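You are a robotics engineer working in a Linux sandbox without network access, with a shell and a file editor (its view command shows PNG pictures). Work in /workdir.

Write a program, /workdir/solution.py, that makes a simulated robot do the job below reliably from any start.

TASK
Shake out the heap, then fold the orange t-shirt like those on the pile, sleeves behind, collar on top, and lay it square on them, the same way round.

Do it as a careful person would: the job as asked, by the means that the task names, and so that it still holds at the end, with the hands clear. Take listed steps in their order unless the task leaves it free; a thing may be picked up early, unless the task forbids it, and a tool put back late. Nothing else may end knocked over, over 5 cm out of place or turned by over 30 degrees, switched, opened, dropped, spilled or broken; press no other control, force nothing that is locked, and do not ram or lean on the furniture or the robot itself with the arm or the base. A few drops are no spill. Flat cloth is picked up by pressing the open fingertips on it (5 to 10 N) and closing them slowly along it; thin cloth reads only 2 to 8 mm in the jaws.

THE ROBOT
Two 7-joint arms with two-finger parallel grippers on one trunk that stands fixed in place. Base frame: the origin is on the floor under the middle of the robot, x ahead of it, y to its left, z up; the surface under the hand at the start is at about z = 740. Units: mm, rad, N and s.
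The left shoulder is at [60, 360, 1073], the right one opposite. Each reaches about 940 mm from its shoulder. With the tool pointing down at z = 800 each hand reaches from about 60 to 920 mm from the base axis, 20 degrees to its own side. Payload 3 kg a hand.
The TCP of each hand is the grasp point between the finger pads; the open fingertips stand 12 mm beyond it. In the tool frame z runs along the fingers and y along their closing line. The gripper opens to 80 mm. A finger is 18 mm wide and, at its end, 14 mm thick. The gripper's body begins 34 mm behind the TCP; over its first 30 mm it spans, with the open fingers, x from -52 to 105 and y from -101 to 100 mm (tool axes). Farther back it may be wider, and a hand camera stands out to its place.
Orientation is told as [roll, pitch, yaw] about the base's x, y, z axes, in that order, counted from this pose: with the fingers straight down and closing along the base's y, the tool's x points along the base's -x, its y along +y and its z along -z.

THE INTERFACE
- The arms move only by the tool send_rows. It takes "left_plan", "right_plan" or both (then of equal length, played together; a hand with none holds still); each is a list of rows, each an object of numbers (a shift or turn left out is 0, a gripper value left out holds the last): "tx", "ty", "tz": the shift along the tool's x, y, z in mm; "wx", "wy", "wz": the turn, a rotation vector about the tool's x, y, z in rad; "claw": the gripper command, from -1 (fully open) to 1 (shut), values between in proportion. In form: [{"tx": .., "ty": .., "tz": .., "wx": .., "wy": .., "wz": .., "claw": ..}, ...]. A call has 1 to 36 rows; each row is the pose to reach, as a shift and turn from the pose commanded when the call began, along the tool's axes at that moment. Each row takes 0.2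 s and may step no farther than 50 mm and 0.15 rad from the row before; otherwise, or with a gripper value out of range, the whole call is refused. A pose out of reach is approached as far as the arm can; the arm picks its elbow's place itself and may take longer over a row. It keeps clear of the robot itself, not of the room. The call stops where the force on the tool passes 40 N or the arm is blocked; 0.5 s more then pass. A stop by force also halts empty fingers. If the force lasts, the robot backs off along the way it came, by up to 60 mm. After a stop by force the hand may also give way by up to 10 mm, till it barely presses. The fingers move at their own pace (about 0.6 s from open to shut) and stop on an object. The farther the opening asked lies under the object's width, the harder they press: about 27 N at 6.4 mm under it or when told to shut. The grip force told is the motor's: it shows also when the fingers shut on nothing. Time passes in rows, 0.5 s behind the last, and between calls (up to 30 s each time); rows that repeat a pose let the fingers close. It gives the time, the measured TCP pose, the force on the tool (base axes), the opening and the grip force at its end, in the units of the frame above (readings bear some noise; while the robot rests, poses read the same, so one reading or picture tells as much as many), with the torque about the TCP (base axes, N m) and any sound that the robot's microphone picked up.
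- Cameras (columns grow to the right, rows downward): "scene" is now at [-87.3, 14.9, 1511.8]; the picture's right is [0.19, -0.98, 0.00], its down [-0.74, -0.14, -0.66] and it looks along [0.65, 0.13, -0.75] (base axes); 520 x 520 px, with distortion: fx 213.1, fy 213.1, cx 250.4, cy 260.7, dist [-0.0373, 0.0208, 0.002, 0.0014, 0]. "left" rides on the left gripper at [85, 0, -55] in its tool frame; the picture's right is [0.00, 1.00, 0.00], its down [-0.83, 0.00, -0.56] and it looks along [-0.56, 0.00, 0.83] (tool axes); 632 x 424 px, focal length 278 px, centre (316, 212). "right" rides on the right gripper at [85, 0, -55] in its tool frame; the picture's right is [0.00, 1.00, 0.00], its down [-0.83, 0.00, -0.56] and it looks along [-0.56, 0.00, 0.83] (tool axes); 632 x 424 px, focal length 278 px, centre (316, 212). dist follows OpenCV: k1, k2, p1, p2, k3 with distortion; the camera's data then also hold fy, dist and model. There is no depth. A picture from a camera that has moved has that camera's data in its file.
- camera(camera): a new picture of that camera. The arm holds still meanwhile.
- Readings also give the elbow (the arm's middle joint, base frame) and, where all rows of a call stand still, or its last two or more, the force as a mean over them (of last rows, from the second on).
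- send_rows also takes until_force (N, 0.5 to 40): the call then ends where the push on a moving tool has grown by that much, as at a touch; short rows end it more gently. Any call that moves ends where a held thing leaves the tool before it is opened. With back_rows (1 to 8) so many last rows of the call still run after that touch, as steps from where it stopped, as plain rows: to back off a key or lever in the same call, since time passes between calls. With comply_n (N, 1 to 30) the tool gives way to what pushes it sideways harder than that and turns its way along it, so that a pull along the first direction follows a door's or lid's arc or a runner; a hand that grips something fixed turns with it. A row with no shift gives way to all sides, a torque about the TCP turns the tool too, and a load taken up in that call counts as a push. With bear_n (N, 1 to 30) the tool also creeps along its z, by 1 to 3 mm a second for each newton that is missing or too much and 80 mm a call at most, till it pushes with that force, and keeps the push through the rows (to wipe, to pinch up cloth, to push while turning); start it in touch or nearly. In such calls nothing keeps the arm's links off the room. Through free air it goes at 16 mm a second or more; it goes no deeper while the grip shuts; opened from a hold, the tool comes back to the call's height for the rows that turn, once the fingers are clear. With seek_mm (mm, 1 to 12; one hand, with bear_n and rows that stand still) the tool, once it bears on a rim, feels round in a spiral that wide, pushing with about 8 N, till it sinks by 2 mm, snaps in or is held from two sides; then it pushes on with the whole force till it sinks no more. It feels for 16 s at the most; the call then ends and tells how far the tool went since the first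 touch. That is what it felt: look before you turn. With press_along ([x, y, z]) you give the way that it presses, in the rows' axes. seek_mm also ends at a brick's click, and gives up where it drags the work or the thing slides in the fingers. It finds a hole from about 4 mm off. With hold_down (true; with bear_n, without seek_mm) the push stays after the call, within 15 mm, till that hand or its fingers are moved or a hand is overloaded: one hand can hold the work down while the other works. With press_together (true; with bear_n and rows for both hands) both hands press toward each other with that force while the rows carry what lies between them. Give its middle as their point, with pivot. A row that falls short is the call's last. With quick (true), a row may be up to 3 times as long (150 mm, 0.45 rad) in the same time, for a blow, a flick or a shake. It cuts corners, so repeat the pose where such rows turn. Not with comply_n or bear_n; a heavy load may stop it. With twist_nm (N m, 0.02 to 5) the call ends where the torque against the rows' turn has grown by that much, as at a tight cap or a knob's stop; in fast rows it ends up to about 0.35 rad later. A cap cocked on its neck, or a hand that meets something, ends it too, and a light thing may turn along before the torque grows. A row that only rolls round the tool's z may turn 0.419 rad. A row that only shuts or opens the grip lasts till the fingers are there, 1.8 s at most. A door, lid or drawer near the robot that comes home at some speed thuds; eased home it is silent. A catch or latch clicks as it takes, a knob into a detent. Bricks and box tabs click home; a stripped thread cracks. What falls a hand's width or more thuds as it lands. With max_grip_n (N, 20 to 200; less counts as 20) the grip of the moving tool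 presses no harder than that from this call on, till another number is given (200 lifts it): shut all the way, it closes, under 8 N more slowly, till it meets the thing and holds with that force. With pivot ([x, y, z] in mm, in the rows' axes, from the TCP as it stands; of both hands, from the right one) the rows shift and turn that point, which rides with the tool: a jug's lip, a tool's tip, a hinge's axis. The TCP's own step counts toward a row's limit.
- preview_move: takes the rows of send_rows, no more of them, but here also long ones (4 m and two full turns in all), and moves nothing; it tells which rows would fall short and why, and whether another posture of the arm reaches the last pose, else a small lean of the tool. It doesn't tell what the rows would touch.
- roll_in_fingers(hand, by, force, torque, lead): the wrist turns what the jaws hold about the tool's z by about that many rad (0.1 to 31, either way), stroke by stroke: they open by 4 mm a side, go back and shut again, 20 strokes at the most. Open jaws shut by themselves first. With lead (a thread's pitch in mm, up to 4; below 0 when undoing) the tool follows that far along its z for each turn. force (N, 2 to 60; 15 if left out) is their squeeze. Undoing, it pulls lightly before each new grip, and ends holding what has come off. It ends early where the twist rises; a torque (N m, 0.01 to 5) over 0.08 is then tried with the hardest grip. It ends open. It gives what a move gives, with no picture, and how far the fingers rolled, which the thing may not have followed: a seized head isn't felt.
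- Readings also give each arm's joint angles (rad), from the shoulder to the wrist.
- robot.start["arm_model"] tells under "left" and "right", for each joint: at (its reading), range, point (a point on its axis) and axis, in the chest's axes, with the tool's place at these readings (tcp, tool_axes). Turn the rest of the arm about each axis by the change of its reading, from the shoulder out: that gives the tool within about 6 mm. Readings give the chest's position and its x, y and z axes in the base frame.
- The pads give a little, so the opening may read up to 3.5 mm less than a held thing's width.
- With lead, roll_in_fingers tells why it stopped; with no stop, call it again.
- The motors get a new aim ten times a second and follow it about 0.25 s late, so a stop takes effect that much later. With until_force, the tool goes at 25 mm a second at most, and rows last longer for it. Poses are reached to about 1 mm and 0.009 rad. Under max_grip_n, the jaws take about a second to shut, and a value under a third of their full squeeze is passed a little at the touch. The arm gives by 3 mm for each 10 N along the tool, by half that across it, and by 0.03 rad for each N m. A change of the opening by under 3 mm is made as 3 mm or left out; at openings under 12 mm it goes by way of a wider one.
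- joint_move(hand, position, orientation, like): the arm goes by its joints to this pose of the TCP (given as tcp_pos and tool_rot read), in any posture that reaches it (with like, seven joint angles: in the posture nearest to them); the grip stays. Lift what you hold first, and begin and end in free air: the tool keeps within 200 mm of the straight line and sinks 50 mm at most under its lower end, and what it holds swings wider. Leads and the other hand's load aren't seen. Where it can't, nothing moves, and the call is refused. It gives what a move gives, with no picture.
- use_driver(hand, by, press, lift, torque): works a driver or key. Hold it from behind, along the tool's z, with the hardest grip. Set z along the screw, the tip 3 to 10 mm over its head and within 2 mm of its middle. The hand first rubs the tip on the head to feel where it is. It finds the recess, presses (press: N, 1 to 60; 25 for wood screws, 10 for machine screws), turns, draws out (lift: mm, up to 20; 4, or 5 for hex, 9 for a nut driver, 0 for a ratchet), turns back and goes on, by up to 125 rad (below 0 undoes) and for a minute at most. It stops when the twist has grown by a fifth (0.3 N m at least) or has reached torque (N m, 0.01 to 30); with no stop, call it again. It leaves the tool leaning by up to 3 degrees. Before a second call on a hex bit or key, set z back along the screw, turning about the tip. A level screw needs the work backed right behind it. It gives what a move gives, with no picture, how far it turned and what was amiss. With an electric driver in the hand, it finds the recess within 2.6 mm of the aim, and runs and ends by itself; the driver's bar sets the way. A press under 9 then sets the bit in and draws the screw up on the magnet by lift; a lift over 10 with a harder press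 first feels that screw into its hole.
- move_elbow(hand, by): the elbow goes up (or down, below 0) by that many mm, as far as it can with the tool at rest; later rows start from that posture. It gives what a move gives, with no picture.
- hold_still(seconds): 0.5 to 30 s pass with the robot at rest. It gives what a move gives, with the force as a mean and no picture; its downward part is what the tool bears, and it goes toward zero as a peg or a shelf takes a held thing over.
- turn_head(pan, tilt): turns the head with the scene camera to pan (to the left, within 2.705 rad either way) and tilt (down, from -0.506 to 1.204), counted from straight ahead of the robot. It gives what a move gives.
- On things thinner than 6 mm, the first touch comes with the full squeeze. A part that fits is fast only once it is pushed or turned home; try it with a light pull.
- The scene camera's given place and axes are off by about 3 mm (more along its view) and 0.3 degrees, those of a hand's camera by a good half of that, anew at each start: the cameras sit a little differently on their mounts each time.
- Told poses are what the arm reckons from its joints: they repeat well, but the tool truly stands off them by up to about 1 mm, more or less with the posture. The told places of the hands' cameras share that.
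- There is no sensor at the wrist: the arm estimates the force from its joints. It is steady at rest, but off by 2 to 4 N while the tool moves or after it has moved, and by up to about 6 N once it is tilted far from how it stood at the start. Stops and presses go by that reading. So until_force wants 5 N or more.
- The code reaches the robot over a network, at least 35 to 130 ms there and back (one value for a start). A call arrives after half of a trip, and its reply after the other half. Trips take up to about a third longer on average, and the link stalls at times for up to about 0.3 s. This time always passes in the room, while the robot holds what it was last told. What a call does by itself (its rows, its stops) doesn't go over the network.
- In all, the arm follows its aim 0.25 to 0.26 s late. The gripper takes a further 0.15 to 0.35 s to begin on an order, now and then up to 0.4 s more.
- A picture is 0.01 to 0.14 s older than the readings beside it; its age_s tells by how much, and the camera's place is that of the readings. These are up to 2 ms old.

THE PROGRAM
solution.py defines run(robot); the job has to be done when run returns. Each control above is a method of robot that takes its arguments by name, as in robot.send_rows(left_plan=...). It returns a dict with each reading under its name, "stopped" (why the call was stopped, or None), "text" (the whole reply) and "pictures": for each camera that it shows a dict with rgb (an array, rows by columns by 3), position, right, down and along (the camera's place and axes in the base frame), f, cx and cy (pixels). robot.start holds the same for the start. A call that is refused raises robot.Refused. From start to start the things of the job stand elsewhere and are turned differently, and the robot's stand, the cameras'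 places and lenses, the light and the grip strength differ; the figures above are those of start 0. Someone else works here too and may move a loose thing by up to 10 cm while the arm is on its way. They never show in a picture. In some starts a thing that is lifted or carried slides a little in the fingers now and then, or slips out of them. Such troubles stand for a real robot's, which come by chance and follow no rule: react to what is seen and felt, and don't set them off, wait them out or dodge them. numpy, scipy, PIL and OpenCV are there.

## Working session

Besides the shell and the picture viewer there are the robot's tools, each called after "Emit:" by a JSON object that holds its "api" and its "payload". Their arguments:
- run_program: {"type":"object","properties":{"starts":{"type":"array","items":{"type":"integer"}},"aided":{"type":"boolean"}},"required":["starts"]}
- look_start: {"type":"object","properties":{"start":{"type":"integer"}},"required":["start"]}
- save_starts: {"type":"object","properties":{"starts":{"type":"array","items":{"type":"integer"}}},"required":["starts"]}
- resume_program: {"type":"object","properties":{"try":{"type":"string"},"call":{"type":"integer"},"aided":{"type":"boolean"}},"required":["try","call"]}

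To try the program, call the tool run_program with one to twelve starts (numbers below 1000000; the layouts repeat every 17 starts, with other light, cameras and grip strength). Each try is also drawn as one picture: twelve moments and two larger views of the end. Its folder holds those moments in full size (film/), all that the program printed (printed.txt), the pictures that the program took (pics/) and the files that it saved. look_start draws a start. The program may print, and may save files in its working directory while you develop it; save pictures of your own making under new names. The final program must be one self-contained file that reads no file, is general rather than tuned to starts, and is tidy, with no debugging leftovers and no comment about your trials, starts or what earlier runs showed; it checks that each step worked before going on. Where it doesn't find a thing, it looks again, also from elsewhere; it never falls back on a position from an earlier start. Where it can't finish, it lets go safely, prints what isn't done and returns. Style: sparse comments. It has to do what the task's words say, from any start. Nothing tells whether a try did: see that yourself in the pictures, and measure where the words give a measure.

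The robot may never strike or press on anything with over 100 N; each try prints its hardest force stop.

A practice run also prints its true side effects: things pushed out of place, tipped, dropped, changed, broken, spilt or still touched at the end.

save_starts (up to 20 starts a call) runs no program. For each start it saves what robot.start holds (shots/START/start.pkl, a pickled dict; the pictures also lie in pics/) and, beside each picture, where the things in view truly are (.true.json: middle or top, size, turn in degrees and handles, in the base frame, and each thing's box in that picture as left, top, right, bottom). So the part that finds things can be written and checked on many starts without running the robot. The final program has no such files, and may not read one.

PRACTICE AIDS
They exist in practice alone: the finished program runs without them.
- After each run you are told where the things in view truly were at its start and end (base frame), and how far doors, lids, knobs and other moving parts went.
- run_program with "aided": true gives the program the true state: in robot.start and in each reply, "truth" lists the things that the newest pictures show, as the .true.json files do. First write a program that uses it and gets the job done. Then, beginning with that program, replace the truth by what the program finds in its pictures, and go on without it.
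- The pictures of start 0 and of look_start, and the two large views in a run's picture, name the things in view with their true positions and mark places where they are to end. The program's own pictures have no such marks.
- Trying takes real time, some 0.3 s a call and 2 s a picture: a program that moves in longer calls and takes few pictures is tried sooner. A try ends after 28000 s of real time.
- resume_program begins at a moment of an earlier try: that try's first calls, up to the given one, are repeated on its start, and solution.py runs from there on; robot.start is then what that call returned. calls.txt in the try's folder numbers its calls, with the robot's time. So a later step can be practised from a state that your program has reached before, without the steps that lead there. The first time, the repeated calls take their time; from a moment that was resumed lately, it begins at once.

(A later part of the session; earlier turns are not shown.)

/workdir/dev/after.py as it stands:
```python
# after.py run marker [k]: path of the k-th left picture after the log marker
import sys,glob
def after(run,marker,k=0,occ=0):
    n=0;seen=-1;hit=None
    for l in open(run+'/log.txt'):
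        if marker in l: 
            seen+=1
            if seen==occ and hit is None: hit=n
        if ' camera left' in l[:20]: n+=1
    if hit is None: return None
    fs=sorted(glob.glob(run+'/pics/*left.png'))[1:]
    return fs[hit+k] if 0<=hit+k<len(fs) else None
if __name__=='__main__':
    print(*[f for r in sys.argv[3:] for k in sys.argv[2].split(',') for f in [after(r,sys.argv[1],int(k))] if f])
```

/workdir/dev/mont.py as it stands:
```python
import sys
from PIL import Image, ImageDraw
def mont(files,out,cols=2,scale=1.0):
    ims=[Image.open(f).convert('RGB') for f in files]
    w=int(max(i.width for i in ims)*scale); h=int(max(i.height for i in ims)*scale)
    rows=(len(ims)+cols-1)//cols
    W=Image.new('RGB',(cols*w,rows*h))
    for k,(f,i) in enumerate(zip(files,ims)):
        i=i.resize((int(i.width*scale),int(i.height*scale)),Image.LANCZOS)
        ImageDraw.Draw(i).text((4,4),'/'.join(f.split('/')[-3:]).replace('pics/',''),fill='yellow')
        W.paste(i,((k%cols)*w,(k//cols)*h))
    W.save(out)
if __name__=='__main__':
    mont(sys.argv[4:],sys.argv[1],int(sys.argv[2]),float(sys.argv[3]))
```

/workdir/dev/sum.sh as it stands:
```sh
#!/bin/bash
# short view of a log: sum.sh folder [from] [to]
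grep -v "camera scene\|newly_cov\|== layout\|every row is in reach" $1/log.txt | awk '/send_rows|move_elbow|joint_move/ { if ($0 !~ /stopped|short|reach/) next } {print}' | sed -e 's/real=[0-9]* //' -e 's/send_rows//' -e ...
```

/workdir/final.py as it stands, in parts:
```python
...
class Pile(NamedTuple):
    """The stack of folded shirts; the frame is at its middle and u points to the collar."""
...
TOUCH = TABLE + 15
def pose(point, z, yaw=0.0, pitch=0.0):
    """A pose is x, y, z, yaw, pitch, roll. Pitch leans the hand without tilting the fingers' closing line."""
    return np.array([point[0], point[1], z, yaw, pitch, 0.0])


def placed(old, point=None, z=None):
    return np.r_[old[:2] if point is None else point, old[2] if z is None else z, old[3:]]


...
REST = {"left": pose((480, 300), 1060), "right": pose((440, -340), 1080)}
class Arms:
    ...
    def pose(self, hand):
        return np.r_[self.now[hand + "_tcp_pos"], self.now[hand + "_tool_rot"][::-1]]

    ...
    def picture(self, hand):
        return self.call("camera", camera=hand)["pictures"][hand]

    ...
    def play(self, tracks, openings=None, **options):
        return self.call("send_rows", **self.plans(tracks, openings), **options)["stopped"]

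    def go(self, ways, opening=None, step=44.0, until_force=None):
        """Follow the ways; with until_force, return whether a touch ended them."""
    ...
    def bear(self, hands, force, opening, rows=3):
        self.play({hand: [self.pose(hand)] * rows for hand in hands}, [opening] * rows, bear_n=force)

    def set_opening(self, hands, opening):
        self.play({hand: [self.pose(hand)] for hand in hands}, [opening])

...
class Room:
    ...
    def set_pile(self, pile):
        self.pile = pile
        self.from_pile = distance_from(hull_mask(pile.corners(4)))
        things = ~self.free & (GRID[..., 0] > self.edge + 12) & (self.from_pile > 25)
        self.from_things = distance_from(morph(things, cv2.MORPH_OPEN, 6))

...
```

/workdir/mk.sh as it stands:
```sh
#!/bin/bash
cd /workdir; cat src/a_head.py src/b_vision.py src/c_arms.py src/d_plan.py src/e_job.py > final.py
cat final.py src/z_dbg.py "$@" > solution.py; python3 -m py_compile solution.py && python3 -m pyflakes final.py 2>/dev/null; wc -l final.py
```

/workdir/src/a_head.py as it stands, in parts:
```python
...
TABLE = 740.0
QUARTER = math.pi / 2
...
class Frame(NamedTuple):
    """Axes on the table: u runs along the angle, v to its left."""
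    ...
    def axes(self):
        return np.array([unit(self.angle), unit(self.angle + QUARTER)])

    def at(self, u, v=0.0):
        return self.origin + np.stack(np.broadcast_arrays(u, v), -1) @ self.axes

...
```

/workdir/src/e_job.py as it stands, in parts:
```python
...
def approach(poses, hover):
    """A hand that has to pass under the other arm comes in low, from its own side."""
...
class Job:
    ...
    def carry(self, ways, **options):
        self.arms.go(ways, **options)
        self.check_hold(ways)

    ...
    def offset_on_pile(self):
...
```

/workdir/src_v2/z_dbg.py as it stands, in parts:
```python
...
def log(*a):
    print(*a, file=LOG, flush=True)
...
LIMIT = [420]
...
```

View /workdir/v/f.png

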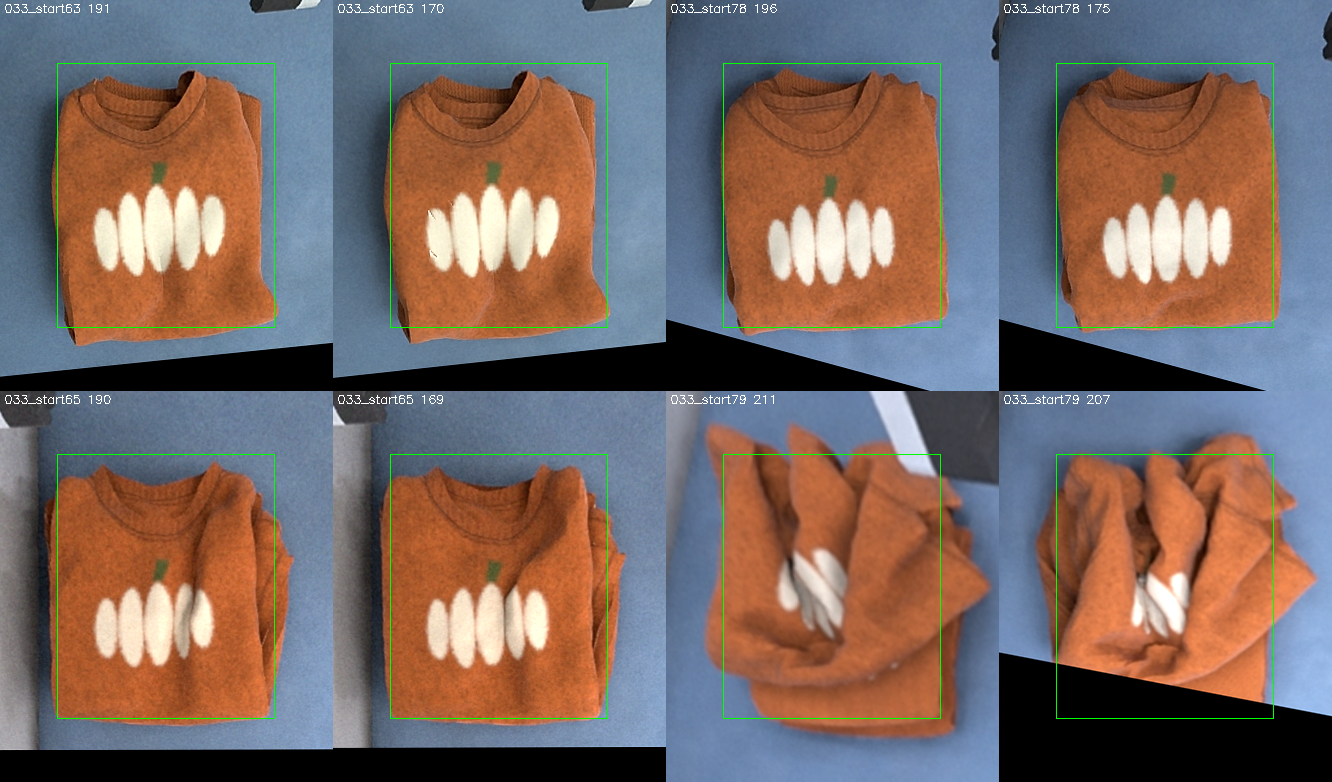

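View /workdir/runs/033_start63/film.png

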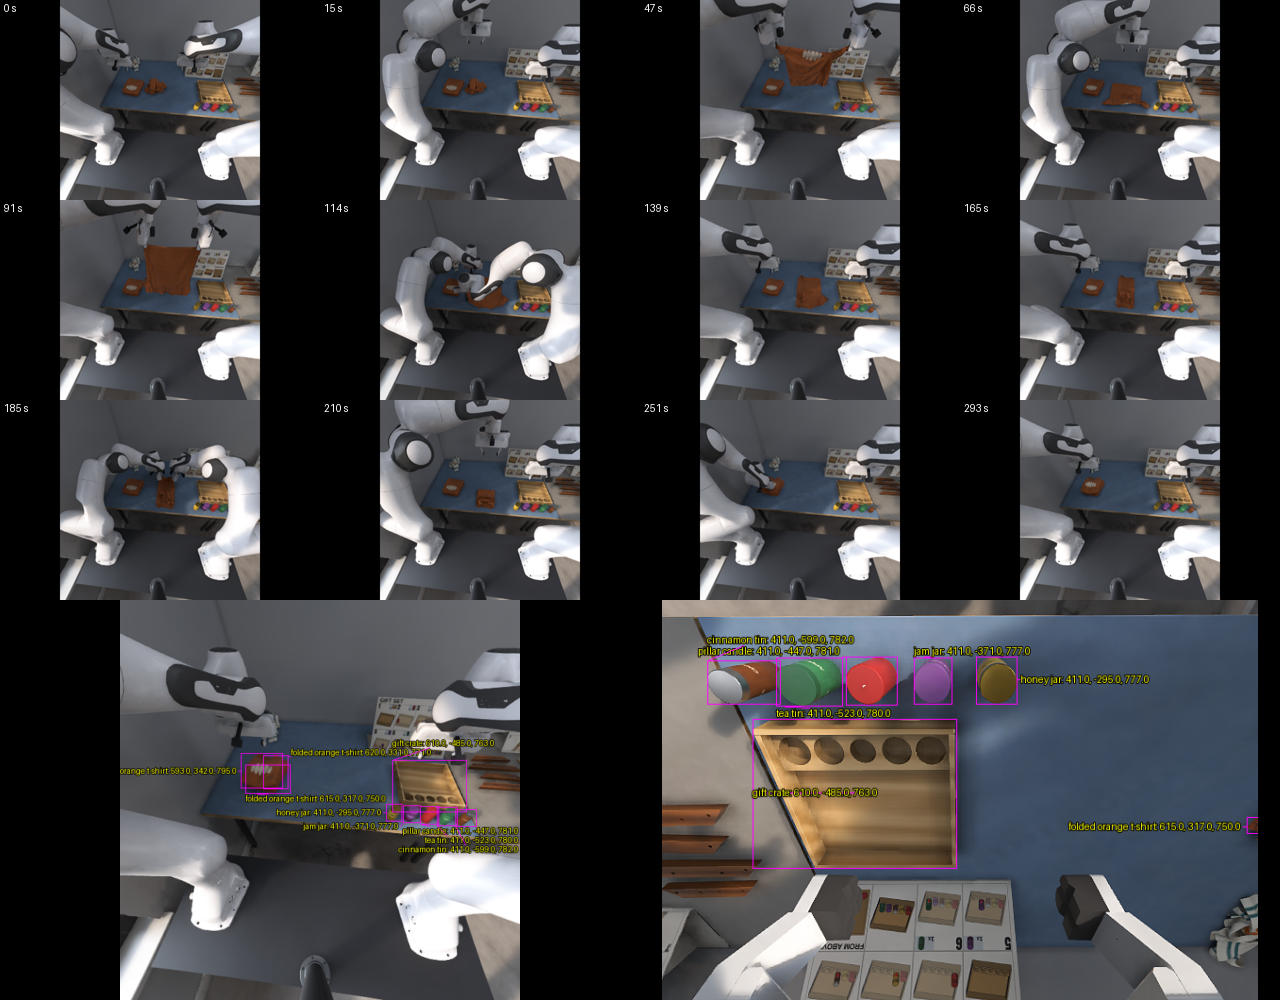

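```bash
cd /workdir; W=250 dev/sum.sh runs/033_start79 | grep -A24 "stereo table" | cut -c1-220; grep -n "" runs/033_start79/log.txt | sed -n '/>> lift_folded/,/before smoothing/p' | cut -c1-200; tail -70 runs/033_start79/calls.txt | head -40 | cut -c1-150
python3 dev/mont.py v/m.png 4 0.55 $(python3 dev/after.py "stereo table" 0,1 runs/033_start79 runs/033_start65 runs/033_start63 runs/033_start78) $(python3 dev/after.py "lay_on_pile" 0 runs/033_start79 runs/033_start65 runs/033_start63 runs/033_start78)
```

```text
>> stereo table
141 camera left own [[393,121,776],[437,-2,794],[482,39,760],[463,55,748]] neck [378,62,744] open 0.27 top 798.0
143 camera left own [[393,121,776],[437,-2,794],[482,39,760],[463,55,748]] neck [378,62,744] open 0.27 top 798.0
>> stack
145 camera left own [[393,121,776],[437,-2,794],[482,39,760],[463,55,748]] neck [378,62,744] open 0.27 top 798.0
== motif ([0,0],-2.923) 1
== measure_pile (([611,397],0.218),[186,227,785,-37])
>> lift_folded
147 camera left own [[393,121,776],[437,-2,794],[482,39,760],[463,55,748]] neck [378,62,744] open 0.27 top 798.0
== aligned (([578,44],(-0.031)),'ends',[-213,0],{1: [95,92,93,95,94,93,95,96,92,79,0,0,0,0,0,0,0,0,0,0],-1: [94,94,95,94,92,93,95,90,86,53,0,0,0,0,0,0,0,0,0,0]})
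== choose {'left': ([560,44],[-1.6,0.0],129)}
>> lay_on_pile
159 camera left own [[720,505,828],[711,349,809],[803,377,802],[692,434,892]] neck [673,400,845] open 0.13 top 1035.0
== motif ([0,0],-2.92) 1
164 camera left own [[678,496,746],[701,338,783],[760,356,763],[649,436,791]] neck [660,400,783] open 0.28 top 858.0
== motif None 0
PRINT starting over: the shirt's front does not show on the pile
>> let_go
>> shake_out
172 camera left own [[678,496,746],[701,338,783],[760,356,763],[649,436,791]] neck [660,400,783] open 0.28 top 858.0
174 camera left own [[678,496,746],[701,338,783],[760,356,763],[649,436,791]] neck [660,400,783] open 0.28 top 858.0
176 camera left own [[678,496,746],[701,338,783],[760,356,763],[649,436,791]] neck [660,400,783] open 0.28 top 858.0
178 camera left own [[678,496,746],[701,338,783],[760,356,763],[649,436,791]] neck [660,400,783] open 0.28 top 858.0
180 camera left own [[678,496,746],[701,338,783],[760,356,763],[649,436,791]] neck [660,400,783] open 0.28 top 858.0
>> fetch_from_pile
209:>> lift_folded
210:146 send_rows  t=288.0 real=1833 l:[516, 47, 1177] y0.01 p0.34 w79.9 g0 Fz0 Ey312 q0.6 r:[440, -340, 1080] y-0.00 p0.00 w80.0 g0 Fz-1 Ey-364 q0.0 
211:147 camera left own [[393, 121, 776], [437, -2, 794], [482, 39, 760], [463, 55, 748]] neck [378, 62, 744] open 0.27 top 798.0
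212:148 camera scene own [[393, 121, 776], [437, -2, 794], [482, 39, 760], [463, 55, 748]] neck [378, 62, 744] open 0.27 top 798.0
213:== aligned (([578, 44], np.float64(-0.031)), 'ends', [-213, 0], {1: [95, 92, 93, 95, 94, 93, 95, 96, 92, 79, 0, 0, 0, 0, 0, 0, 0, 0, 0, 0], -1: [94, 94, 95, 94, 92, 93, 95, 90, 86, 53, 0, 0, 0, 0,
214:   preview {'l': [-1.6, 0.0]} every row is in reach
215:== choose {'left': ([560, 44], [-1.6, 0.0], 129)}
216:149 send_rows  t=293.1 real=1841 l:[559, 44, 870] y-1.60 p-0.00 w39.8 g0 Fz0 Ey320 q0.6 r:[440, -340, 1080] y-0.00 p0.00 w80.0 g0 Fz-1 Ey-364 q0.0 
217:150 camera scene own [[393, 121, 776], [437, -2, 794], [482, 39, 760], [463, 55, 748]] neck [378, 62, 744] open 0.27 top 798.0
218:== newly_covered 0
219:151 send_rows  t=294.6 real=1844 l:[560, 45, 794] y-1.60 p-0.00 w39.8 g0 Fz-1 Ey309 q0.5 r:[440, -340, 1080] y-0.00 p0.00 w80.0 g0 Fz-2 Ey-364 q0.0 
220:152 send_rows {'until_force': 13} t=296.4 real=1856 l:[560, 45, 764] y-1.60 p0.00 w39.8 g0 Fz-0 Ey302 q0.5 r:[440, -340, 1080] y-0.00 p0.00 w80.0 g0 Fz-1 Ey-364 q0.0 
221:153 send_rows {'bear_n': 11} t=297.6 real=1871 l:[561, 44, 756] y-1.60 p-0.00 w40.1 g1 Fz12 Ey301 q0.5 r:[440, -340, 1080] y-0.00 p0.00 w80.0 g0 Fz-1 Ey-364 q0.0 
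222:154 send_rows {'bear_n': 11, 'max_grip_n': 60} t=299.3 real=1895 l:[544, 44, 757] y-1.60 p-0.00 w8.2 g11 Fz12 Ey298 q0.4 r:[440, -340, 1080] y-0.00 p0.00 w80.0 g0 Fz-1 Ey-364 q0.0 
223:155 send_rows {'bear_n': 11} t=300.5 real=1908 l:[543, 44, 757] y-1.60 p-0.00 w8.2 g11 Fz12 Ey298 q0.4 r:[440, -340, 1080] y-0.00 p0.00 w80.0 g0 Fz-1 Ey-364 q0.0 
224:156 send_rows  t=301.7 real=1922 l:[528, 46, 814] y-1.60 p0.00 w6.8 g5 Fz-2 Ey311 q0.5 r:[440, -340, 1080] y-0.00 p0.00 w80.0 g0 Fz-1 Ey-364 q0.0 
225:157 send_rows  t=303.8 real=1947 l:[454, 48, 1031] y-1.60 p0.00 w6.8 g5 Fz-2 Ey304 q0.8 r:[440, -340, 1080] y-0.00 p0.00 w80.0 g0 Fz-1 Ey-364 q0.0 
226:>> lay_on_pile
227:158 send_rows  t=307.8 real=1980 l:[734, 423, 1031] y-1.36 p0.00 w4.7 g44 Fz-1 Ey419 q0.4 r:[440, -340, 1080] y-0.00 p0.00 w80.0 g0 Fz-2 Ey-364 q0.0 
228:159 camera left own [[720, 505, 828], [711, 349, 809], [803, 377, 802], [692, 434, 892]] neck [673, 400, 845] open 0.13 top 1035.0
229:== motif ([0, 0], -2.92) 1
230:160 send_rows  t=311.7 real=2032 l:[544, 383, 810] y-1.35 p0.00 w4.7 g44 Fz1 Ey412 q0.3 r:[440, -340, 1080] y-0.00 p0.00 w80.0 g0 Fz0 Ey-364 q0.0 
231:161 send_rows  t=312.9 real=2048 l:[544, 383, 810] y-1.35 p0.00 w35.8 g0 Fz-1 Ey412 q0.3 r:[440, -340, 1080] y-0.00 p0.00 w80.0 g0 Fz0 Ey-364 q0.0 
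232:162 send_rows  t=314.0 real=2057 l:[544, 382, 895] y-1.35 p-0.00 w35.8 g0 Fz-1 Ey384 q0.5 r:[440, -340, 1080] y-0.00 p0.00 w80.0 g0 Fz-1 Ey-364 q0.0 
233:163 send_rows  t=317.0 real=2060 l:[654, 397, 1059] y-0.00 p0.35 w80.0 g0 Fz-1 Ey401 q0.4 r:[440, -340, 1080] y-0.00 p0.00 w80.0 g0 Fz0 Ey-364 q0.0 
234:164 camera left own [[678, 496, 746], [701, 338, 783], [760, 356, 763], [649, 436, 791]] neck [660, 400, 783] open 0.28 top 858.0
235:== motif None 0
236:PRINT starting over: the shirt's front does not show on the pile
237:>> let_go
238:165 send_rows  t=318.4 real=2062 l:[655, 397, 1059] y-0.01 p0.35 w45.0 g0 Fz-1 Ey401 q0.4 r:[440, -340, 1080] y-0.00 p0.00 w45.0 g0 Fz0 Ey-364 q0.0 
239:166 send_rows  t=319.1 real=2063 l:[655, 397, 1059] y-0.01 p0.35 w45.0 g0 Fz-1 Ey401 q0.4 r:[440, -340, 1080] y-0.00 p0.00 w45.0 g0 Fz0 Ey-364 q0.0 
240:167 send_rows  t=319.9 real=2064 l:[655, 397, 1059] y-0.01 p0.35 w45.0 g0 Fz-1 Ey401 q0.4 r:[440, -340, 1080] y-0.00 p0.00 w45.0 g0 Fz0 Ey-364 q0.0 
241:168 send_rows  t=321.3 real=2065 l:[655, 397, 1059] y-0.01 p0.35 w80.0 g0 Fz-1 Ey401 q0.4 r:[440, -340, 1080] y-0.00 p0.00 w80.0 g0 Fz0 Ey-364 q0.0 
242:169 send_rows  t=323.7 real=2067 l:[482, 299, 1061] y0.01 p0.00 w80.0 g0 Fz-1 Ey313 q0.4 r:[440, -340, 1080] y-0.00 p0.00 w80.0 g0 Fz-0 Ey-364 q0.0 
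243:170 joint_move {'hand': 'left'} t=326.1 real=2070 l:[482, 298, 1061] y0.01 p0.00 w80.0 g0 Fz-0 Ey364 q0.0 r:[440, -340, 1080] y-0.00 p0.00 w80.0 g0 Fz-0 Ey-364 q0.0 
244:>> shake_out
245:171 send_rows  t=328.9 real=2072 l:[511, 49, 1179] y-0.00 p0.35 w80.0 g0 Fz-0 Ey301 q0.2 r:[440, -340, 1080] y0.01 p0.00 w80.0 g0 Fz0 Ey-364 q0.0 
246:172 camera left own [[678, 496, 746], [701, 338, 783], [760, 356, 763], [649, 436, 791]] neck [660, 400, 783] open 0.28 top 858.0
247:173 send_rows  t=331.8 real=2077 l:[507, 318, 1180] y-0.00 p0.35 w80.0 g0 Fz0 Ey356 q0.0 r:[440, -340, 1080] y-0.00 p0.00 w80.0 g0 Fz-1 Ey-363 q0.0 
248:174 camera left own [[678, 496, 746], [701, 338, 783], [760, 356, 763], [649, 436, 791]] neck [660, 400, 783] open 0.28 top 858.0
249:175 send_rows  t=333.6 real=2080 l:[706, 321, 1192] y0.00 p0.15 w80.0 g0 Fz-0 Ey348 q-0.0 r:[439, -340, 1081] y-0.00 p0.00 w80.0 g0 Fz-1 Ey-363 q0.0 
250:176 camera left own [[678, 496, 746], [701, 338, 783], [760, 356, 763], [649, 436, 791]] neck [660, 400, 783] open 0.28 top 858.0
251:177 send_rows  t=335.8 real=2084 l:[657, 51, 1200] y0.00 p0.05 w80.0 g0 Fz-0 Ey271 q0.1 r:[440, -339, 1080] y0.01 p0.00 w80.0 g0 Fz0 Ey-364 q0.0 
252:178 camera left own [[678, 496, 746], [701, 338, 783], [760, 356, 763], [649, 436, 791]] neck [660, 400, 783] open 0.28 top 858.0
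253:179 send_rows  t=337.3 real=2086 l:[507, 50, 1180] y0.00 p0.34 w80.0 g0 Fz1 Ey300 q0.2 r:[440, -341, 1080] y-0.00 p-0.01 w80.0 g0 Fz0 Ey-364 q0.0 
254:180 camera left own [[678, 496, 746], [701, 338, 783], [760, 356, 763], [649, 436, 791]] neck [660, 400, 783] open 0.28 top 858.0
255:181 camera scene own [[678, 496, 746], [701, 338, 783], [760, 356, 763], [649, 436, 791]] neck [660, 400, 783] open 0.28 top 858.0
256:>> fetch_from_pile
257:   preview {'l': [-1.57, 0.0]} every row is in reach
258:== choose {'left': ([572, 389], [-1.57, 0.0], 39)}
259:182 send_rows  t=339.6 real=2090 l:[480, 300, 1059] y-0.00 p0.00 w80.0 g0 Fz-0 Ey369 q-0.0 r:[440, -340, 1080] y0.01 p0.00 w80.0 g0 Fz-1 Ey-364 q0.0 
260:183 send_rows  t=343.4 real=2093 l:[572, 389, 959] y-1.57 p0.00 w45.0 g0 Fz0 Ey361 q-0.3 r:[440, -340, 1081] y0.01 p0.00 w80.0 g0 Fz-1 Ey-364 q0.0 
261:PRINT dev: time is up
123 236.2 s send_rows
124 238.1 s send_rows
125 239.9 s send_rows
126 243.6 s send_rows
127 245.7 s joint_move
128 248.8 s send_rows
129 248.9 s camera
130 249.1 s camera
131 249.3 s preview_move
132 254.1 s send_rows
133 254.1 s camera
134 256.1 s send_rows
135 258.0 s send_rows
136 259.2 s send_rows
137 261.0 s send_rows
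138 262.2 s send_rows
139 263.7 s send_rows
140 267.1 s send_rows
141 268.3 s send_rows
142 269.5 s send_rows
143 271.1 s send_rows
144 274.5 s send_rows
145 276.6 s joint_move
146 278.0 s joint_move
147 281.0 s send_rows
148 281.1 s camera
149 283.0 s send_rows
150 283.1 s camera
151 285.3 s send_rows
152 285.4 s camera
153 288.0 s send_rows
154 288.1 s camera
155 288.2 s camera
156 288.4 s preview_move
157 293.1 s send_rows
158 293.2 s camera
159 294.6 s send_rows
160 296.4 s send_rows
161 297.6 s send_rows
162 299.3 s send_rows
```

View /workdir/v/m.png

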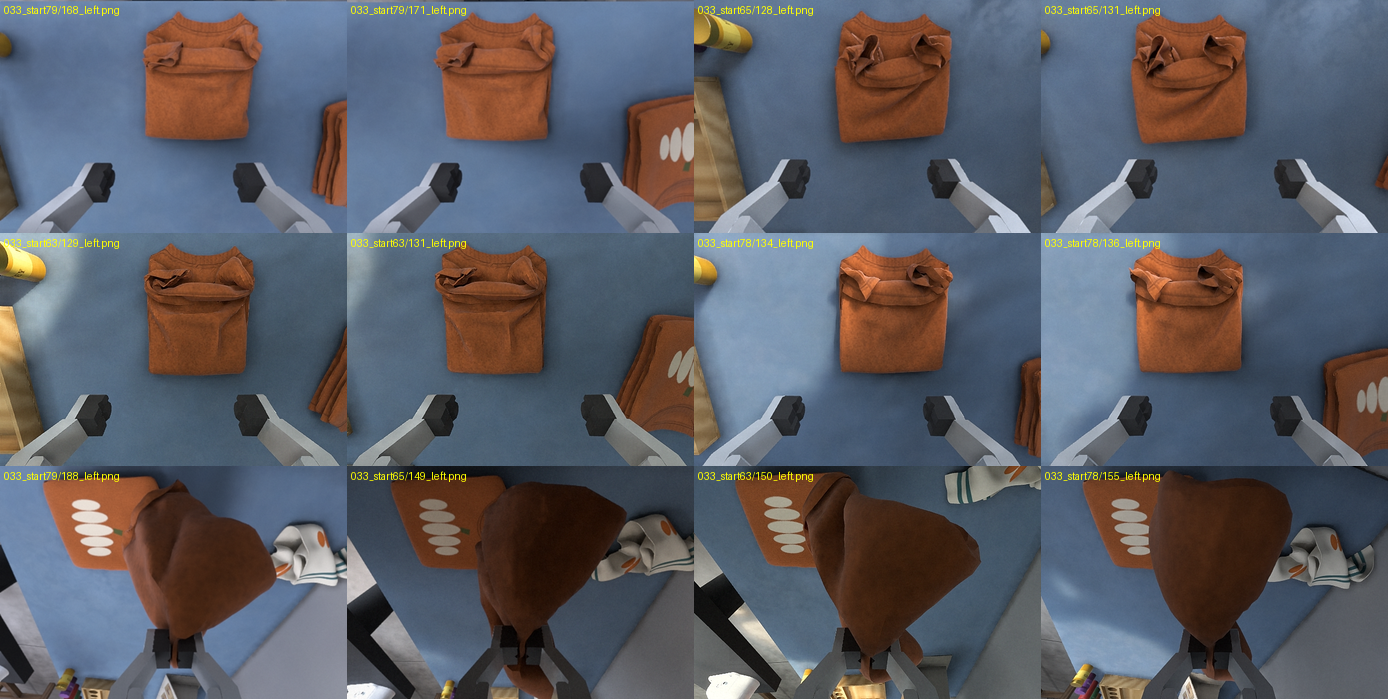

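```bash
cd /workdir; for r in runs/032_* runs/033_*; do if grep -q lay_on_pile $r/log.txt; then echo $r; sed -n '/>> lift_folded/,/before smoothing/p' $r/log.txt | head -24| grep -E "send_rows|camera left" | tail -n +3 | sed -e 's/ r:.*//' -e 's/real=[0-9]*//' -e 's/Ey.*//' -e 's/, /,/g' | cut -c1-140 | sed -n '3,12p'; fi; done; grep -n "" runs/032_start62/calls.txt | sed -n 95,115p
```

```text
runs/032_start51
105 send_rows {'until_force': 13} t=198.3  l:[624,30,764] y-1.55 p0.01 w40.0 g0 Fz2 
106 send_rows {'bear_n': 11} t=199.5  l:[624,30,759] y-1.55 p0.00 w40.0 g0 Fz6 
107 send_rows {'bear_n': 11,'max_grip_n': 60} t=201.2  l:[608,30,758] y-1.55 p-0.00 w6.0 g13 Fz10 
108 send_rows  t=202.7  l:[590,30,813] y-1.55 p0.00 w4.9 g32 Fz-1 
109 send_rows  t=204.6  l:[516,28,1029] y-1.55 p0.00 w4.9 g31 Fz-2 
110 send_rows  t=207.0  l:[664,368,1036] y-1.96 p0.01 w4.7 g32 Fz0 
111 camera left own [[650,414,825],[630,341,848],[657,330,947],[675,390,939]] neck [614,377,851] open 0.1 top 1044.0
112 send_rows  t=210.1  l:[477,443,813] y-1.96 p0.00 w4.9 g31 Fz1 
113 send_rows  t=211.2  l:[476,444,813] y-1.96 p0.00 w35.9 g0 Fz0 
114 send_rows  t=212.2  l:[477,444,896] y-1.96 p0.00 w35.9 g0 Fz-1 
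runs/032_start52
103 send_rows {'until_force': 13} t=221.7  l:[590,99,764] y-1.58 p0.00 w40.0 g0 Fz2 
104 send_rows {'bear_n': 11} t=222.9  l:[590,99,759] y-1.58 p0.00 w39.8 g0 Fz5 
105 send_rows {'bear_n': 11,'max_grip_n': 60} t=224.7  l:[572,99,758] y-1.58 p0.00 w6.2 g16 Fz10 
106 send_rows  t=226.5  l:[557,100,815] y-1.59 p-0.00 w6.0 g15 Fz-0 
107 send_rows  t=228.5  l:[482,100,1030] y-1.58 p-0.00 w6.0 g15 Fz-1 
108 send_rows  t=231.6  l:[665,441,1036] y-1.88 p0.00 w6.0 g15 Fz0 
109 camera left own [[654,499,845],[640,417,853],[643,418,930],[654,458,901]] neck [703,437,847] open 0.1 top 1044.0
110 send_rows  t=235.6  l:[473,503,812] y-1.88 p0.00 w6.2 g15 Fz1 
111 send_rows  t=236.8  l:[472,503,811] y-1.88 p0.00 w36.1 g0 Fz0 
112 send_rows  t=238.0  l:[472,501,897] y-1.88 p0.00 w36.1 g0 Fz2 
runs/032_start56
105 send_rows {'until_force': 13} t=211.7  l:[531,180,764] y-1.59 p-0.00 w40.0 g0 Fz0 
106 send_rows {'bear_n': 11} t=213.0  l:[532,180,759] y-1.59 p-0.00 w40.0 g1 Fz9 
107 send_rows {'bear_n': 11,'max_grip_n': 60} t=214.8  l:[516,181,759] y-1.60 p-0.00 w4.4 g43 Fz11 
108 send_rows  t=216.6  l:[500,180,816] y-1.60 p0.01 w4.4 g43 Fz-1 
109 send_rows  t=218.6  l:[424,184,1030] y-1.59 p0.00 w4.4 g44 Fz-2 
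110 send_rows  t=221.9  l:[701,640,1029] y-1.22 p-0.00 w4.4 g43 Fz-2 
111 camera left own [[658,656,831],[679,604,846],[667,622,900],[705,620,951]] neck [707,650,838] open 0.12 top 1039.0
112 send_rows  t=225.8  l:[512,570,809] y-1.21 p-0.00 w4.4 g43 Fz1 
113 send_rows  t=226.9  l:[512,570,808] y-1.21 p-0.00 w36.4 g0 Fz-0 
114 send_rows  t=227.9  l:[511,570,893] y-1.21 p-0.00 w36.4 g0 Fz-2 
runs/032_start58
104 send_rows {'until_force': 13} t=206.0  l:[591,-19,764] y-1.40 p0.00 w39.9 g0 Fz2 
105 send_rows {'bear_n': 11} t=207.2  l:[592,-19,760] y-1.41 p0.00 w39.9 g0 Fz7 
106 send_rows {'bear_n': 11,'max_grip_n': 60} t=209.1  l:[576,-22,759] y-1.40 p-0.01 w7.3 g6 Fz11 
107 send_rows  t=210.8  l:[558,-23,814] y-1.41 p0.00 w4.0 g35 Fz-1 
108 send_rows  t=212.9  l:[485,-38,1029] y-1.40 p0.00 w4.0 g35 Fz-1 
109 send_rows  t=216.4  l:[568,385,1032] y-1.26 p0.00 w4.0 g35 Fz1 
110 camera left own [[540,429,819],[533,347,842],[581,337,886],[566,420,918]] neck [537,374,836] open 0.11 top 1040.0
111 send_rows  t=220.4  l:[379,325,809] y-1.26 p-0.00 w4.0 g35 Fz2 
112 send_rows  t=221.7  l:[379,325,809] y-1.26 p-0.00 w36.0 g0 Fz1 
113 send_rows  t=222.7  l:[378,326,893] y-1.26 p-0.01 w36.0 g0 Fz-1 
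runs/032_start60
106 send_rows {'until_force': 13} t=206.3  l:[628,41,764] y-1.66 p-0.00 w40.0 g0 Fz2 
107 send_rows {'bear_n': 11} t=207.5  l:[628,41,760] y-1.66 p-0.00 w40.0 g0 Fz7 
108 send_rows {'bear_n': 11,'max_grip_n': 60} t=209.2  l:[612,42,760] y-1.66 p-0.01 w8.3 g11 Fz10 
109 send_rows  t=210.2  l:[596,44,814] y-1.67 p0.01 w8.3 g11 Fz-2 
110 send_rows  t=212.2  l:[522,50,1030] y-1.67 p-0.00 w8.3 g10 Fz-0 
111 send_rows  t=215.8  l:[926,475,1033] y-1.48 p0.02 w8.0 g11 Fz-0 
112 camera left own [[871,512,825],[914,457,831],[913,491,945],[942,455,957]] neck [982,484,865] open 0.11 top 1041.0
113 send_rows  t=218.9  l:[727,454,811] y-1.48 p0.00 w8.3 g11 Fz2 
114 send_rows  t=220.2  l:[726,454,809] y-1.48 p0.00 w36.1 g0 Fz-0 
115 send_rows  t=221.2  l:[726,454,892] y-1.48 p0.00 w36.3 g0 Fz-0 
runs/032_start61
106 send_rows {'until_force': 13} t=216.5  l:[619,-14,764] y-1.54 p0.01 w40.0 g0 Fz1 
107 send_rows {'bear_n': 11} t=217.7  l:[620,-14,759] y-1.54 p0.00 w40.1 g0 Fz9 
108 send_rows {'bear_n': 11,'max_grip_n': 60} t=219.4  l:[604,-14,759] y-1.54 p-0.00 w6.1 g12 Fz9 
109 send_rows  t=220.9  l:[587,-15,813] y-1.55 p0.01 w4.7 g29 Fz-0 
110 send_rows  t=222.9  l:[512,-17,1030] y-1.54 p0.00 w4.7 g29 Fz-1 
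111 send_rows  t=226.1  l:[829,372,1033] y-1.30 p0.00 w4.7 g29 Fz-1 
112 camera left own [[779,422,838],[805,341,845],[799,364,961],[822,422,949]] neck [788,365,862] open 0.12 top 1040.0
114 send_rows  t=229.6  l:[744,351,916] y-1.30 p0.00 w4.7 g29 Fz-1 
116 send_rows  t=232.3  l:[634,320,811] y-1.31 p0.00 w4.8 g29 Fz2 
runs/032_start62
103 send_rows {'until_force': 13} t=202.6  l:[585,-8,765] y-1.61 p-0.00 w39.9 g0 Fz0 
104 send_rows {'bear_n': 11} t=203.8  l:[586,-8,756] y-1.61 p-0.00 w40.1 g1 Fz9 
105 send_rows {'bear_n': 11,'max_grip_n': 60} t=205.8  l:[569,-8,756] y-1.61 p-0.01 w8.2 g6 Fz7 
106 send_rows  t=206.8  l:[552,-6,813] y-1.61 p0.01 w7.8 g5 Fz-2 
107 send_rows  t=208.8  l:[479,-5,1031] y-1.61 p0.00 w7.8 g5 Fz-3 
108 send_rows  t=212.0  l:[736,420,1023] y-1.37 p-0.01 w7.8 g5 Fz-2 
109 camera left own [[659,407,810],[650,353,836],[741,345,794],[734,482,788]] neck [704,431,823] open 0.15 top 1031.0
110 send_rows  t=215.1  l:[540,380,803] y-1.37 p0.01 w8.4 g7 Fz2 
111 send_rows  t=216.3  l:[540,380,802] y-1.37 p0.01 w36.1 g0 Fz1 
112 send_rows  t=217.5  l:[538,380,886] y-1.37 p-0.01 w36.3 g0 Fz-1 
runs/033_start63
117 send_rows {'until_force': 13} t=217.5  l:[580,-17,764] y-1.57 p0.00 w40.0 g0 Fz-0 
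118 send_rows {'bear_n': 11} t=218.8  l:[581,-18,757] y-1.57 p-0.00 w40.3 g1 Fz10 
119 send_rows {'bear_n': 11,'max_grip_n': 60} t=220.6  l:[564,-18,757] y-1.57 p-0.00 w6.8 g9 Fz9 
120 send_rows {'bear_n': 11} t=221.8  l:[565,-18,757] y-1.57 p-0.00 w6.8 g9 Fz12 
121 send_rows  t=222.9  l:[548,-16,813] y-1.57 p0.00 w6.5 g8 Fz-1 
122 send_rows  t=224.9  l:[474,-17,1031] y-1.57 p0.00 w6.5 g8 Fz-4 
123 send_rows  t=228.2  l:[738,319,1039] y-1.67 p-0.00 w6.5 g7 Fz-2 
124 camera left own [[728,373,858],[696,313,853],[731,283,909],[752,356,956]] neck [687,339,851] open 0.11 top 1050.0
125 send_rows  t=232.1  l:[543,343,817] y-1.68 p0.01 w6.5 g7 Fz1 
126 send_rows  t=237.7  l:[543,343,817] y-1.68 p0.01 w36.4 g0 Fz0 
runs/033_start65
115 send_rows {'until_force': 13} t=224.8  l:[617,17,764] y-1.56 p0.00 w40.0 g0 Fz-0 
116 send_rows {'bear_n': 11} t=226.1  l:[618,17,757] y-1.56 p0.00 w40.1 g0 Fz7 
117 send_rows {'bear_n': 11,'max_grip_n': 60} t=227.9  l:[602,17,757] y-1.55 p0.00 w6.0 g23 Fz11 
118 send_rows {'bear_n': 11} t=229.2  l:[601,17,757] y-1.55 p0.00 w6.0 g23 Fz10 
119 send_rows  t=230.7  l:[584,17,814] y-1.55 p-0.00 w5.4 g43 Fz-2 
120 send_rows  t=232.8  l:[511,16,1030] y-1.56 p0.00 w5.4 g43 Fz-3 
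121 send_rows  t=236.0  l:[792,512,1034] y-1.55 p-0.00 w5.4 g44 Fz-2 
122 camera left own [[756,562,822],[756,465,852],[803,442,905],[759,516,923]] neck [758,505,843] open 0.11 top 1042.0
123 send_rows  t=239.5  l:[597,507,811] y-1.55 p-0.00 w5.4 g43 Fz0 
124 send_rows  t=240.7  l:[597,507,811] y-1.54 p-0.00 w36.6 g0 Fz1 
runs/033_start78
116 send_rows {'until_force': 13} t=204.9  l:[618,-29,765] y-1.59 p-0.00 w39.8 g0 Fz1 
117 send_rows {'bear_n': 11} t=206.1  l:[619,-29,760] y-1.59 p-0.00 w40.2 g0 Fz8 
118 send_rows {'bear_n': 11,'max_grip_n': 60} t=207.9  l:[602,-29,760] y-1.59 p-0.00 w5.1 g41 Fz9 
119 send_rows {'bear_n': 11} t=209.0  l:[602,-29,759] y-1.59 p-0.01 w5.1 g41 Fz11 
120 send_rows  t=210.2  l:[585,-29,814] y-1.59 p0.01 w5.1 g41 Fz0 
121 send_rows  t=212.3  l:[511,-27,1029] y-1.59 p0.00 w5.1 g41 Fz0 
122 send_rows  t=216.1  l:[830,376,1036] y-1.30 p0.00 w4.7 g41 Fz-2 
123 camera left own [[787,418,830],[801,340,823],[824,334,887],[814,392,968]] neck [846,383,842] open 0.1 top 1043.0
124 send_rows  t=219.9  l:[643,323,814] y-1.30 p-0.01 w4.7 g42 Fz0 
125 send_rows  t=221.1  l:[643,323,812] y-1.30 p-0.01 w35.9 g0 Fz0 
runs/033_start79
152 send_rows {'until_force': 13} t=296.4  l:[560,45,764] y-1.60 p0.00 w39.8 g0 Fz-0 
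153 send_rows {'bear_n': 11} t=297.6  l:[561,44,756] y-1.60 p-0.00 w40.1 g1 Fz12 
154 send_rows {'bear_n': 11,'max_grip_n': 60} t=299.3  l:[544,44,757] y-1.60 p-0.00 w8.2 g11 Fz12 
155 send_rows {'bear_n': 11} t=300.5  l:[543,44,757] y-1.60 p-0.00 w8.2 g11 Fz12 
156 send_rows  t=301.7  l:[528,46,814] y-1.60 p0.00 w6.8 g5 Fz-2 
157 send_rows  t=303.8  l:[454,48,1031] y-1.60 p0.00 w6.8 g5 Fz-2 
158 send_rows  t=307.8  l:[734,423,1031] y-1.36 p0.00 w4.7 g44 Fz-1 
159 camera left own [[720,505,828],[711,349,809],[803,377,802],[692,434,892]] neck [673,400,845] open 0.13 top 1035.0
160 send_rows  t=311.7  l:[544,383,810] y-1.35 p0.00 w4.7 g44 Fz1 
161 send_rows  t=312.9  l:[544,383,810] y-1.35 p0.00 w35.8 g0 Fz-1 
95:95 179.5 s send_rows
96:96 181.2 s send_rows
97:97 184.4 s send_rows
98:98 186.5 s joint_move
99:99 188.7 s joint_move
100:100 190.5 s send_rows
101:101 190.6 s camera
102:102 194.1 s send_rows
103:103 194.2 s camera
104:104 194.4 s camera
105:105 194.5 s preview_move
106:106 198.5 s send_rows
107:107 198.6 s camera
108:108 200.8 s send_rows
109:109 202.6 s send_rows
110:110 203.8 s send_rows
111:111 205.8 s send_rows
112:112 206.8 s send_rows
113:113 208.8 s send_rows
114:114 212.0 s send_rows
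115:115 212.1 s camera
```

```bash
cd /workdir; W=200 dev/sum.sh runs/032_start62 | grep -E "measure_pile|aligned|choose" | tail -4; grep "== layout" runs/032_start62/log.txt | tail -1; grep -E "measure_pile|== layout" runs/033_start79/log.txt | tail -3
cat > dev/x3.py <<'EOF'

# transfer experiments on a resumed state
LIMIT[0] = 150
def setup(robot, pile):
    job = Job(robot); room = job.room
    room.free[:] = True; room.edge, room.wall = 344.0, 600.0; job.arms.wall = 600.0
    room.set_pile(pile)
    job.scene = job.arms.picture("scene")
    return job
def P(point, z, yaw, roll=0.0):
    p = pose(point, z, yaw); p[5] = roll; return p
def side_cam(job, x, y, z=930):
    job.arms.go({"right": [pose((x, y), z, QUARTER, -0.75)]})
def snap(job, scene=False):
    job.arms.picture("right")
    if scene: job.arms.picture("scene")
def pinch_fold(job, frame, depth=18, opening=40, force=11, grip=60):
    arms = job.arms
    g = job.room.grips("left", frame.at(-depth), frame.angle - QUARTER, 0.0, frame.axes[0], opening, TOUCH + 4, 0.3)[0]
    job.last_held = []
    grips = {"left": g}
    arms.go(approach({"left": g.pose}, TABLE + 100), opening)
    arms.go({"left": [placed(g.pose, z=g.pose[2] + 35)]}, step=25)
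    arms.go({"left": [placed(g.pose, z=g.pose[2] + 5)]}, until_force=force + 2)
    arms.bear(grips, force, opening)
    shares = np.linspace(0, 1, 7)[1:]
    arms.play({"left": [placed(arms.pose("left"), arms.pose("left")[:2] + s * g.shift) for s in shares]}, opening * (1 - shares), bear_n=force, max_grip_n=grip)
    arms.bear(grips, force, 0)
    return g.pose[3]
def finish(job):
    job.arms.go({"right": [REST["right"]]})
    try: log('== result', job.offset_on_pile())
    except Setback as why: log('== result', why)
PILE62 = Pile(Frame(np.array([611., 397.]), 0.2), 186, 227, 785, -37)
FR62 = Frame(np.array([603., -9.]), -0.04)
EOF
cat > dev/v.py <<'EOF'
def main(robot):
    job = setup(robot, PILE62); arms = job.arms; frame = FR62; pile = PILE62
    side_cam(job, 520, -290)
    yaw = pinch_fold(job, frame); snap(job)
    for u, z in ((-48, 80), (-95, 160), (-110, 225), (-125, 290)):
        job.carry({"left": [pose(frame.at(u), TABLE + z, yaw)]}); snap(job, z > 280)
    yaw -= frame.angle
    over = lambda u, z, roll=0.0: P(pile.frame.at(u), pile.top + z, pile.frame.angle + yaw, roll)
    job.carry({"left": [over(125, 248)]})
    side_cam(job, 680, 60); snap(job, True)
    for u, z in ((118, 208), (58, 153), (-22, 78), (-69, 26)):
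        job.carry({"left": [over(u, z)]}, step=30); snap(job)
    arms.set_opening(["left"], 36); arms.go({"left": [over(-69, 110)]}); snap(job)
    finish(job)
EOF
./mk.sh dev/x3.py dev/v.py
```

```text
== choose {'left': ([512,194],[-1.84,0.0],51),'right': ([443,-52],[1.3,0.0],112)}
== choose {'left': ([485,158],[-0.4,0.0],13),'right': ([600,3],[2.21,0.0],143)}
== choose {'left': ([527,144],[-1.6,0.0],65),'right': ([522,-74],[1.55,0.0],117)}
== choose {'left': ([546,156],[-1.62,0.0],65),'right': ([532,-146],[1.52,0.0],77)}
== layout (([793, 0], 0.0), 'edge', 346.0, 'wall', 578.0)
== layout (([779, 40], 0.0), 'edge', 342.0, 'wall', 590.0)
== layout (([779, 40], 0.0), 'edge', 342.0, 'wall', 590.0)
== measure_pile (([611, 397], 0.218), [186, 227, 785, -37])
1131 final.py
```

```bash
cd /workdir; W=200 dev/sum.sh runs/032_start62 | grep -B4 -A4 "lift_folded" | head -12
```

```text
>> stack
96 camera left own [[400,31,757],[428,-51,770],[487,-22,754],[498,37,761]] neck [389,-6,742] open 0.26 top 800.0
== motif ([0,0],-2.938) 1
== measure_pile (([613,395],0.204),[186,227,776,-36])
>> lift_folded
98 camera left own [[400,31,757],[428,-51,770],[487,-22,754],[498,37,761]] neck [389,-6,742] open 0.26 top 800.0
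== aligned (([603,-9],(-0.038)),'ends',[-223,0],{1: [93,91,90,89,86,88,87,88,85,81,46,0,0,0,0,0,0,0,0,0],-1: [93,92,90,87,88,87,88,88,89,84,58,0,0,0,0,0,0,0,0,0]})
== choose {'left': ([585,-8],[-1.61,0.0],159)}
>> lay_on_pile
```

Emit:
{"api": "resume_program", "payload": {"try": "032_start62", "call": 104, "aided": true}}

```text
start 62: the program ran to its end; ended at 237 s after 36 calls; force stops 0; side effects: none; picture: runs/034_start62/film.png
truly, at the start (base frame, mm): orange t-shirt middle [564.0, 153.0, 772.0], its own corners (two of the hem, then the upper outer ends) [[485.0, 159.0, 741.0], [558.0, 157.0, 741.0], [600.0, 48.0, 741.0], [521.0, 237.0, 741.0]], the middle of its top edge [644.0, 119.0, 745.0], 21% lying open; folded orange t-shirt middle [614.0, 395.0, 771.0], turned -79.0 degrees; folded orange t-shirt middle [616.0, 393.0, 750.0], turned -82.0 degrees; honey jar middle [411.0, -295.0, 777.0], turned 0.0 degrees; jam jar middle [411.0, -371.0, 777.0], turned 0.0 degrees
truly, at the end (base frame, mm): orange t-shirt middle [641.0, 401.0, 800.0], its own corners (two of the hem, then the upper outer ends) [[663.0, 436.0, 783.0], [655.0, 370.0, 783.0], [731.0, 362.0, 786.0], [702.0, 509.0, 748.0]], the middle of its top edge [696.0, 427.0, 783.0], 26% lying open; folded orange t-shirt middle [614.0, 395.0, 771.0], turned -79.0 degrees; jam jar middle [411.0, -371.0, 777.0], turned 0.0 degrees; honey jar middle [411.0, -295.0, 777.0], turned 0.0 degrees; folded orange t-shirt middle [616.0, 393.0, 750.0], turned -82.0 degrees; pillar candle middle [411.0, -447.0, 781.0], turned 0.0 degrees; tea tin middle [411.0, -523.0, 780.0], turned 0.0 degrees; gift crate middle [610.0, -485.0, 763.0], turned -90.0 degrees; cinnamon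 tin middle [411.0, -599.0, 782.0], turned 0.0 degrees
solution.py:98: RuntimeWarning: overflow encountered in multiply
  return CELL * (outside - inside)
```

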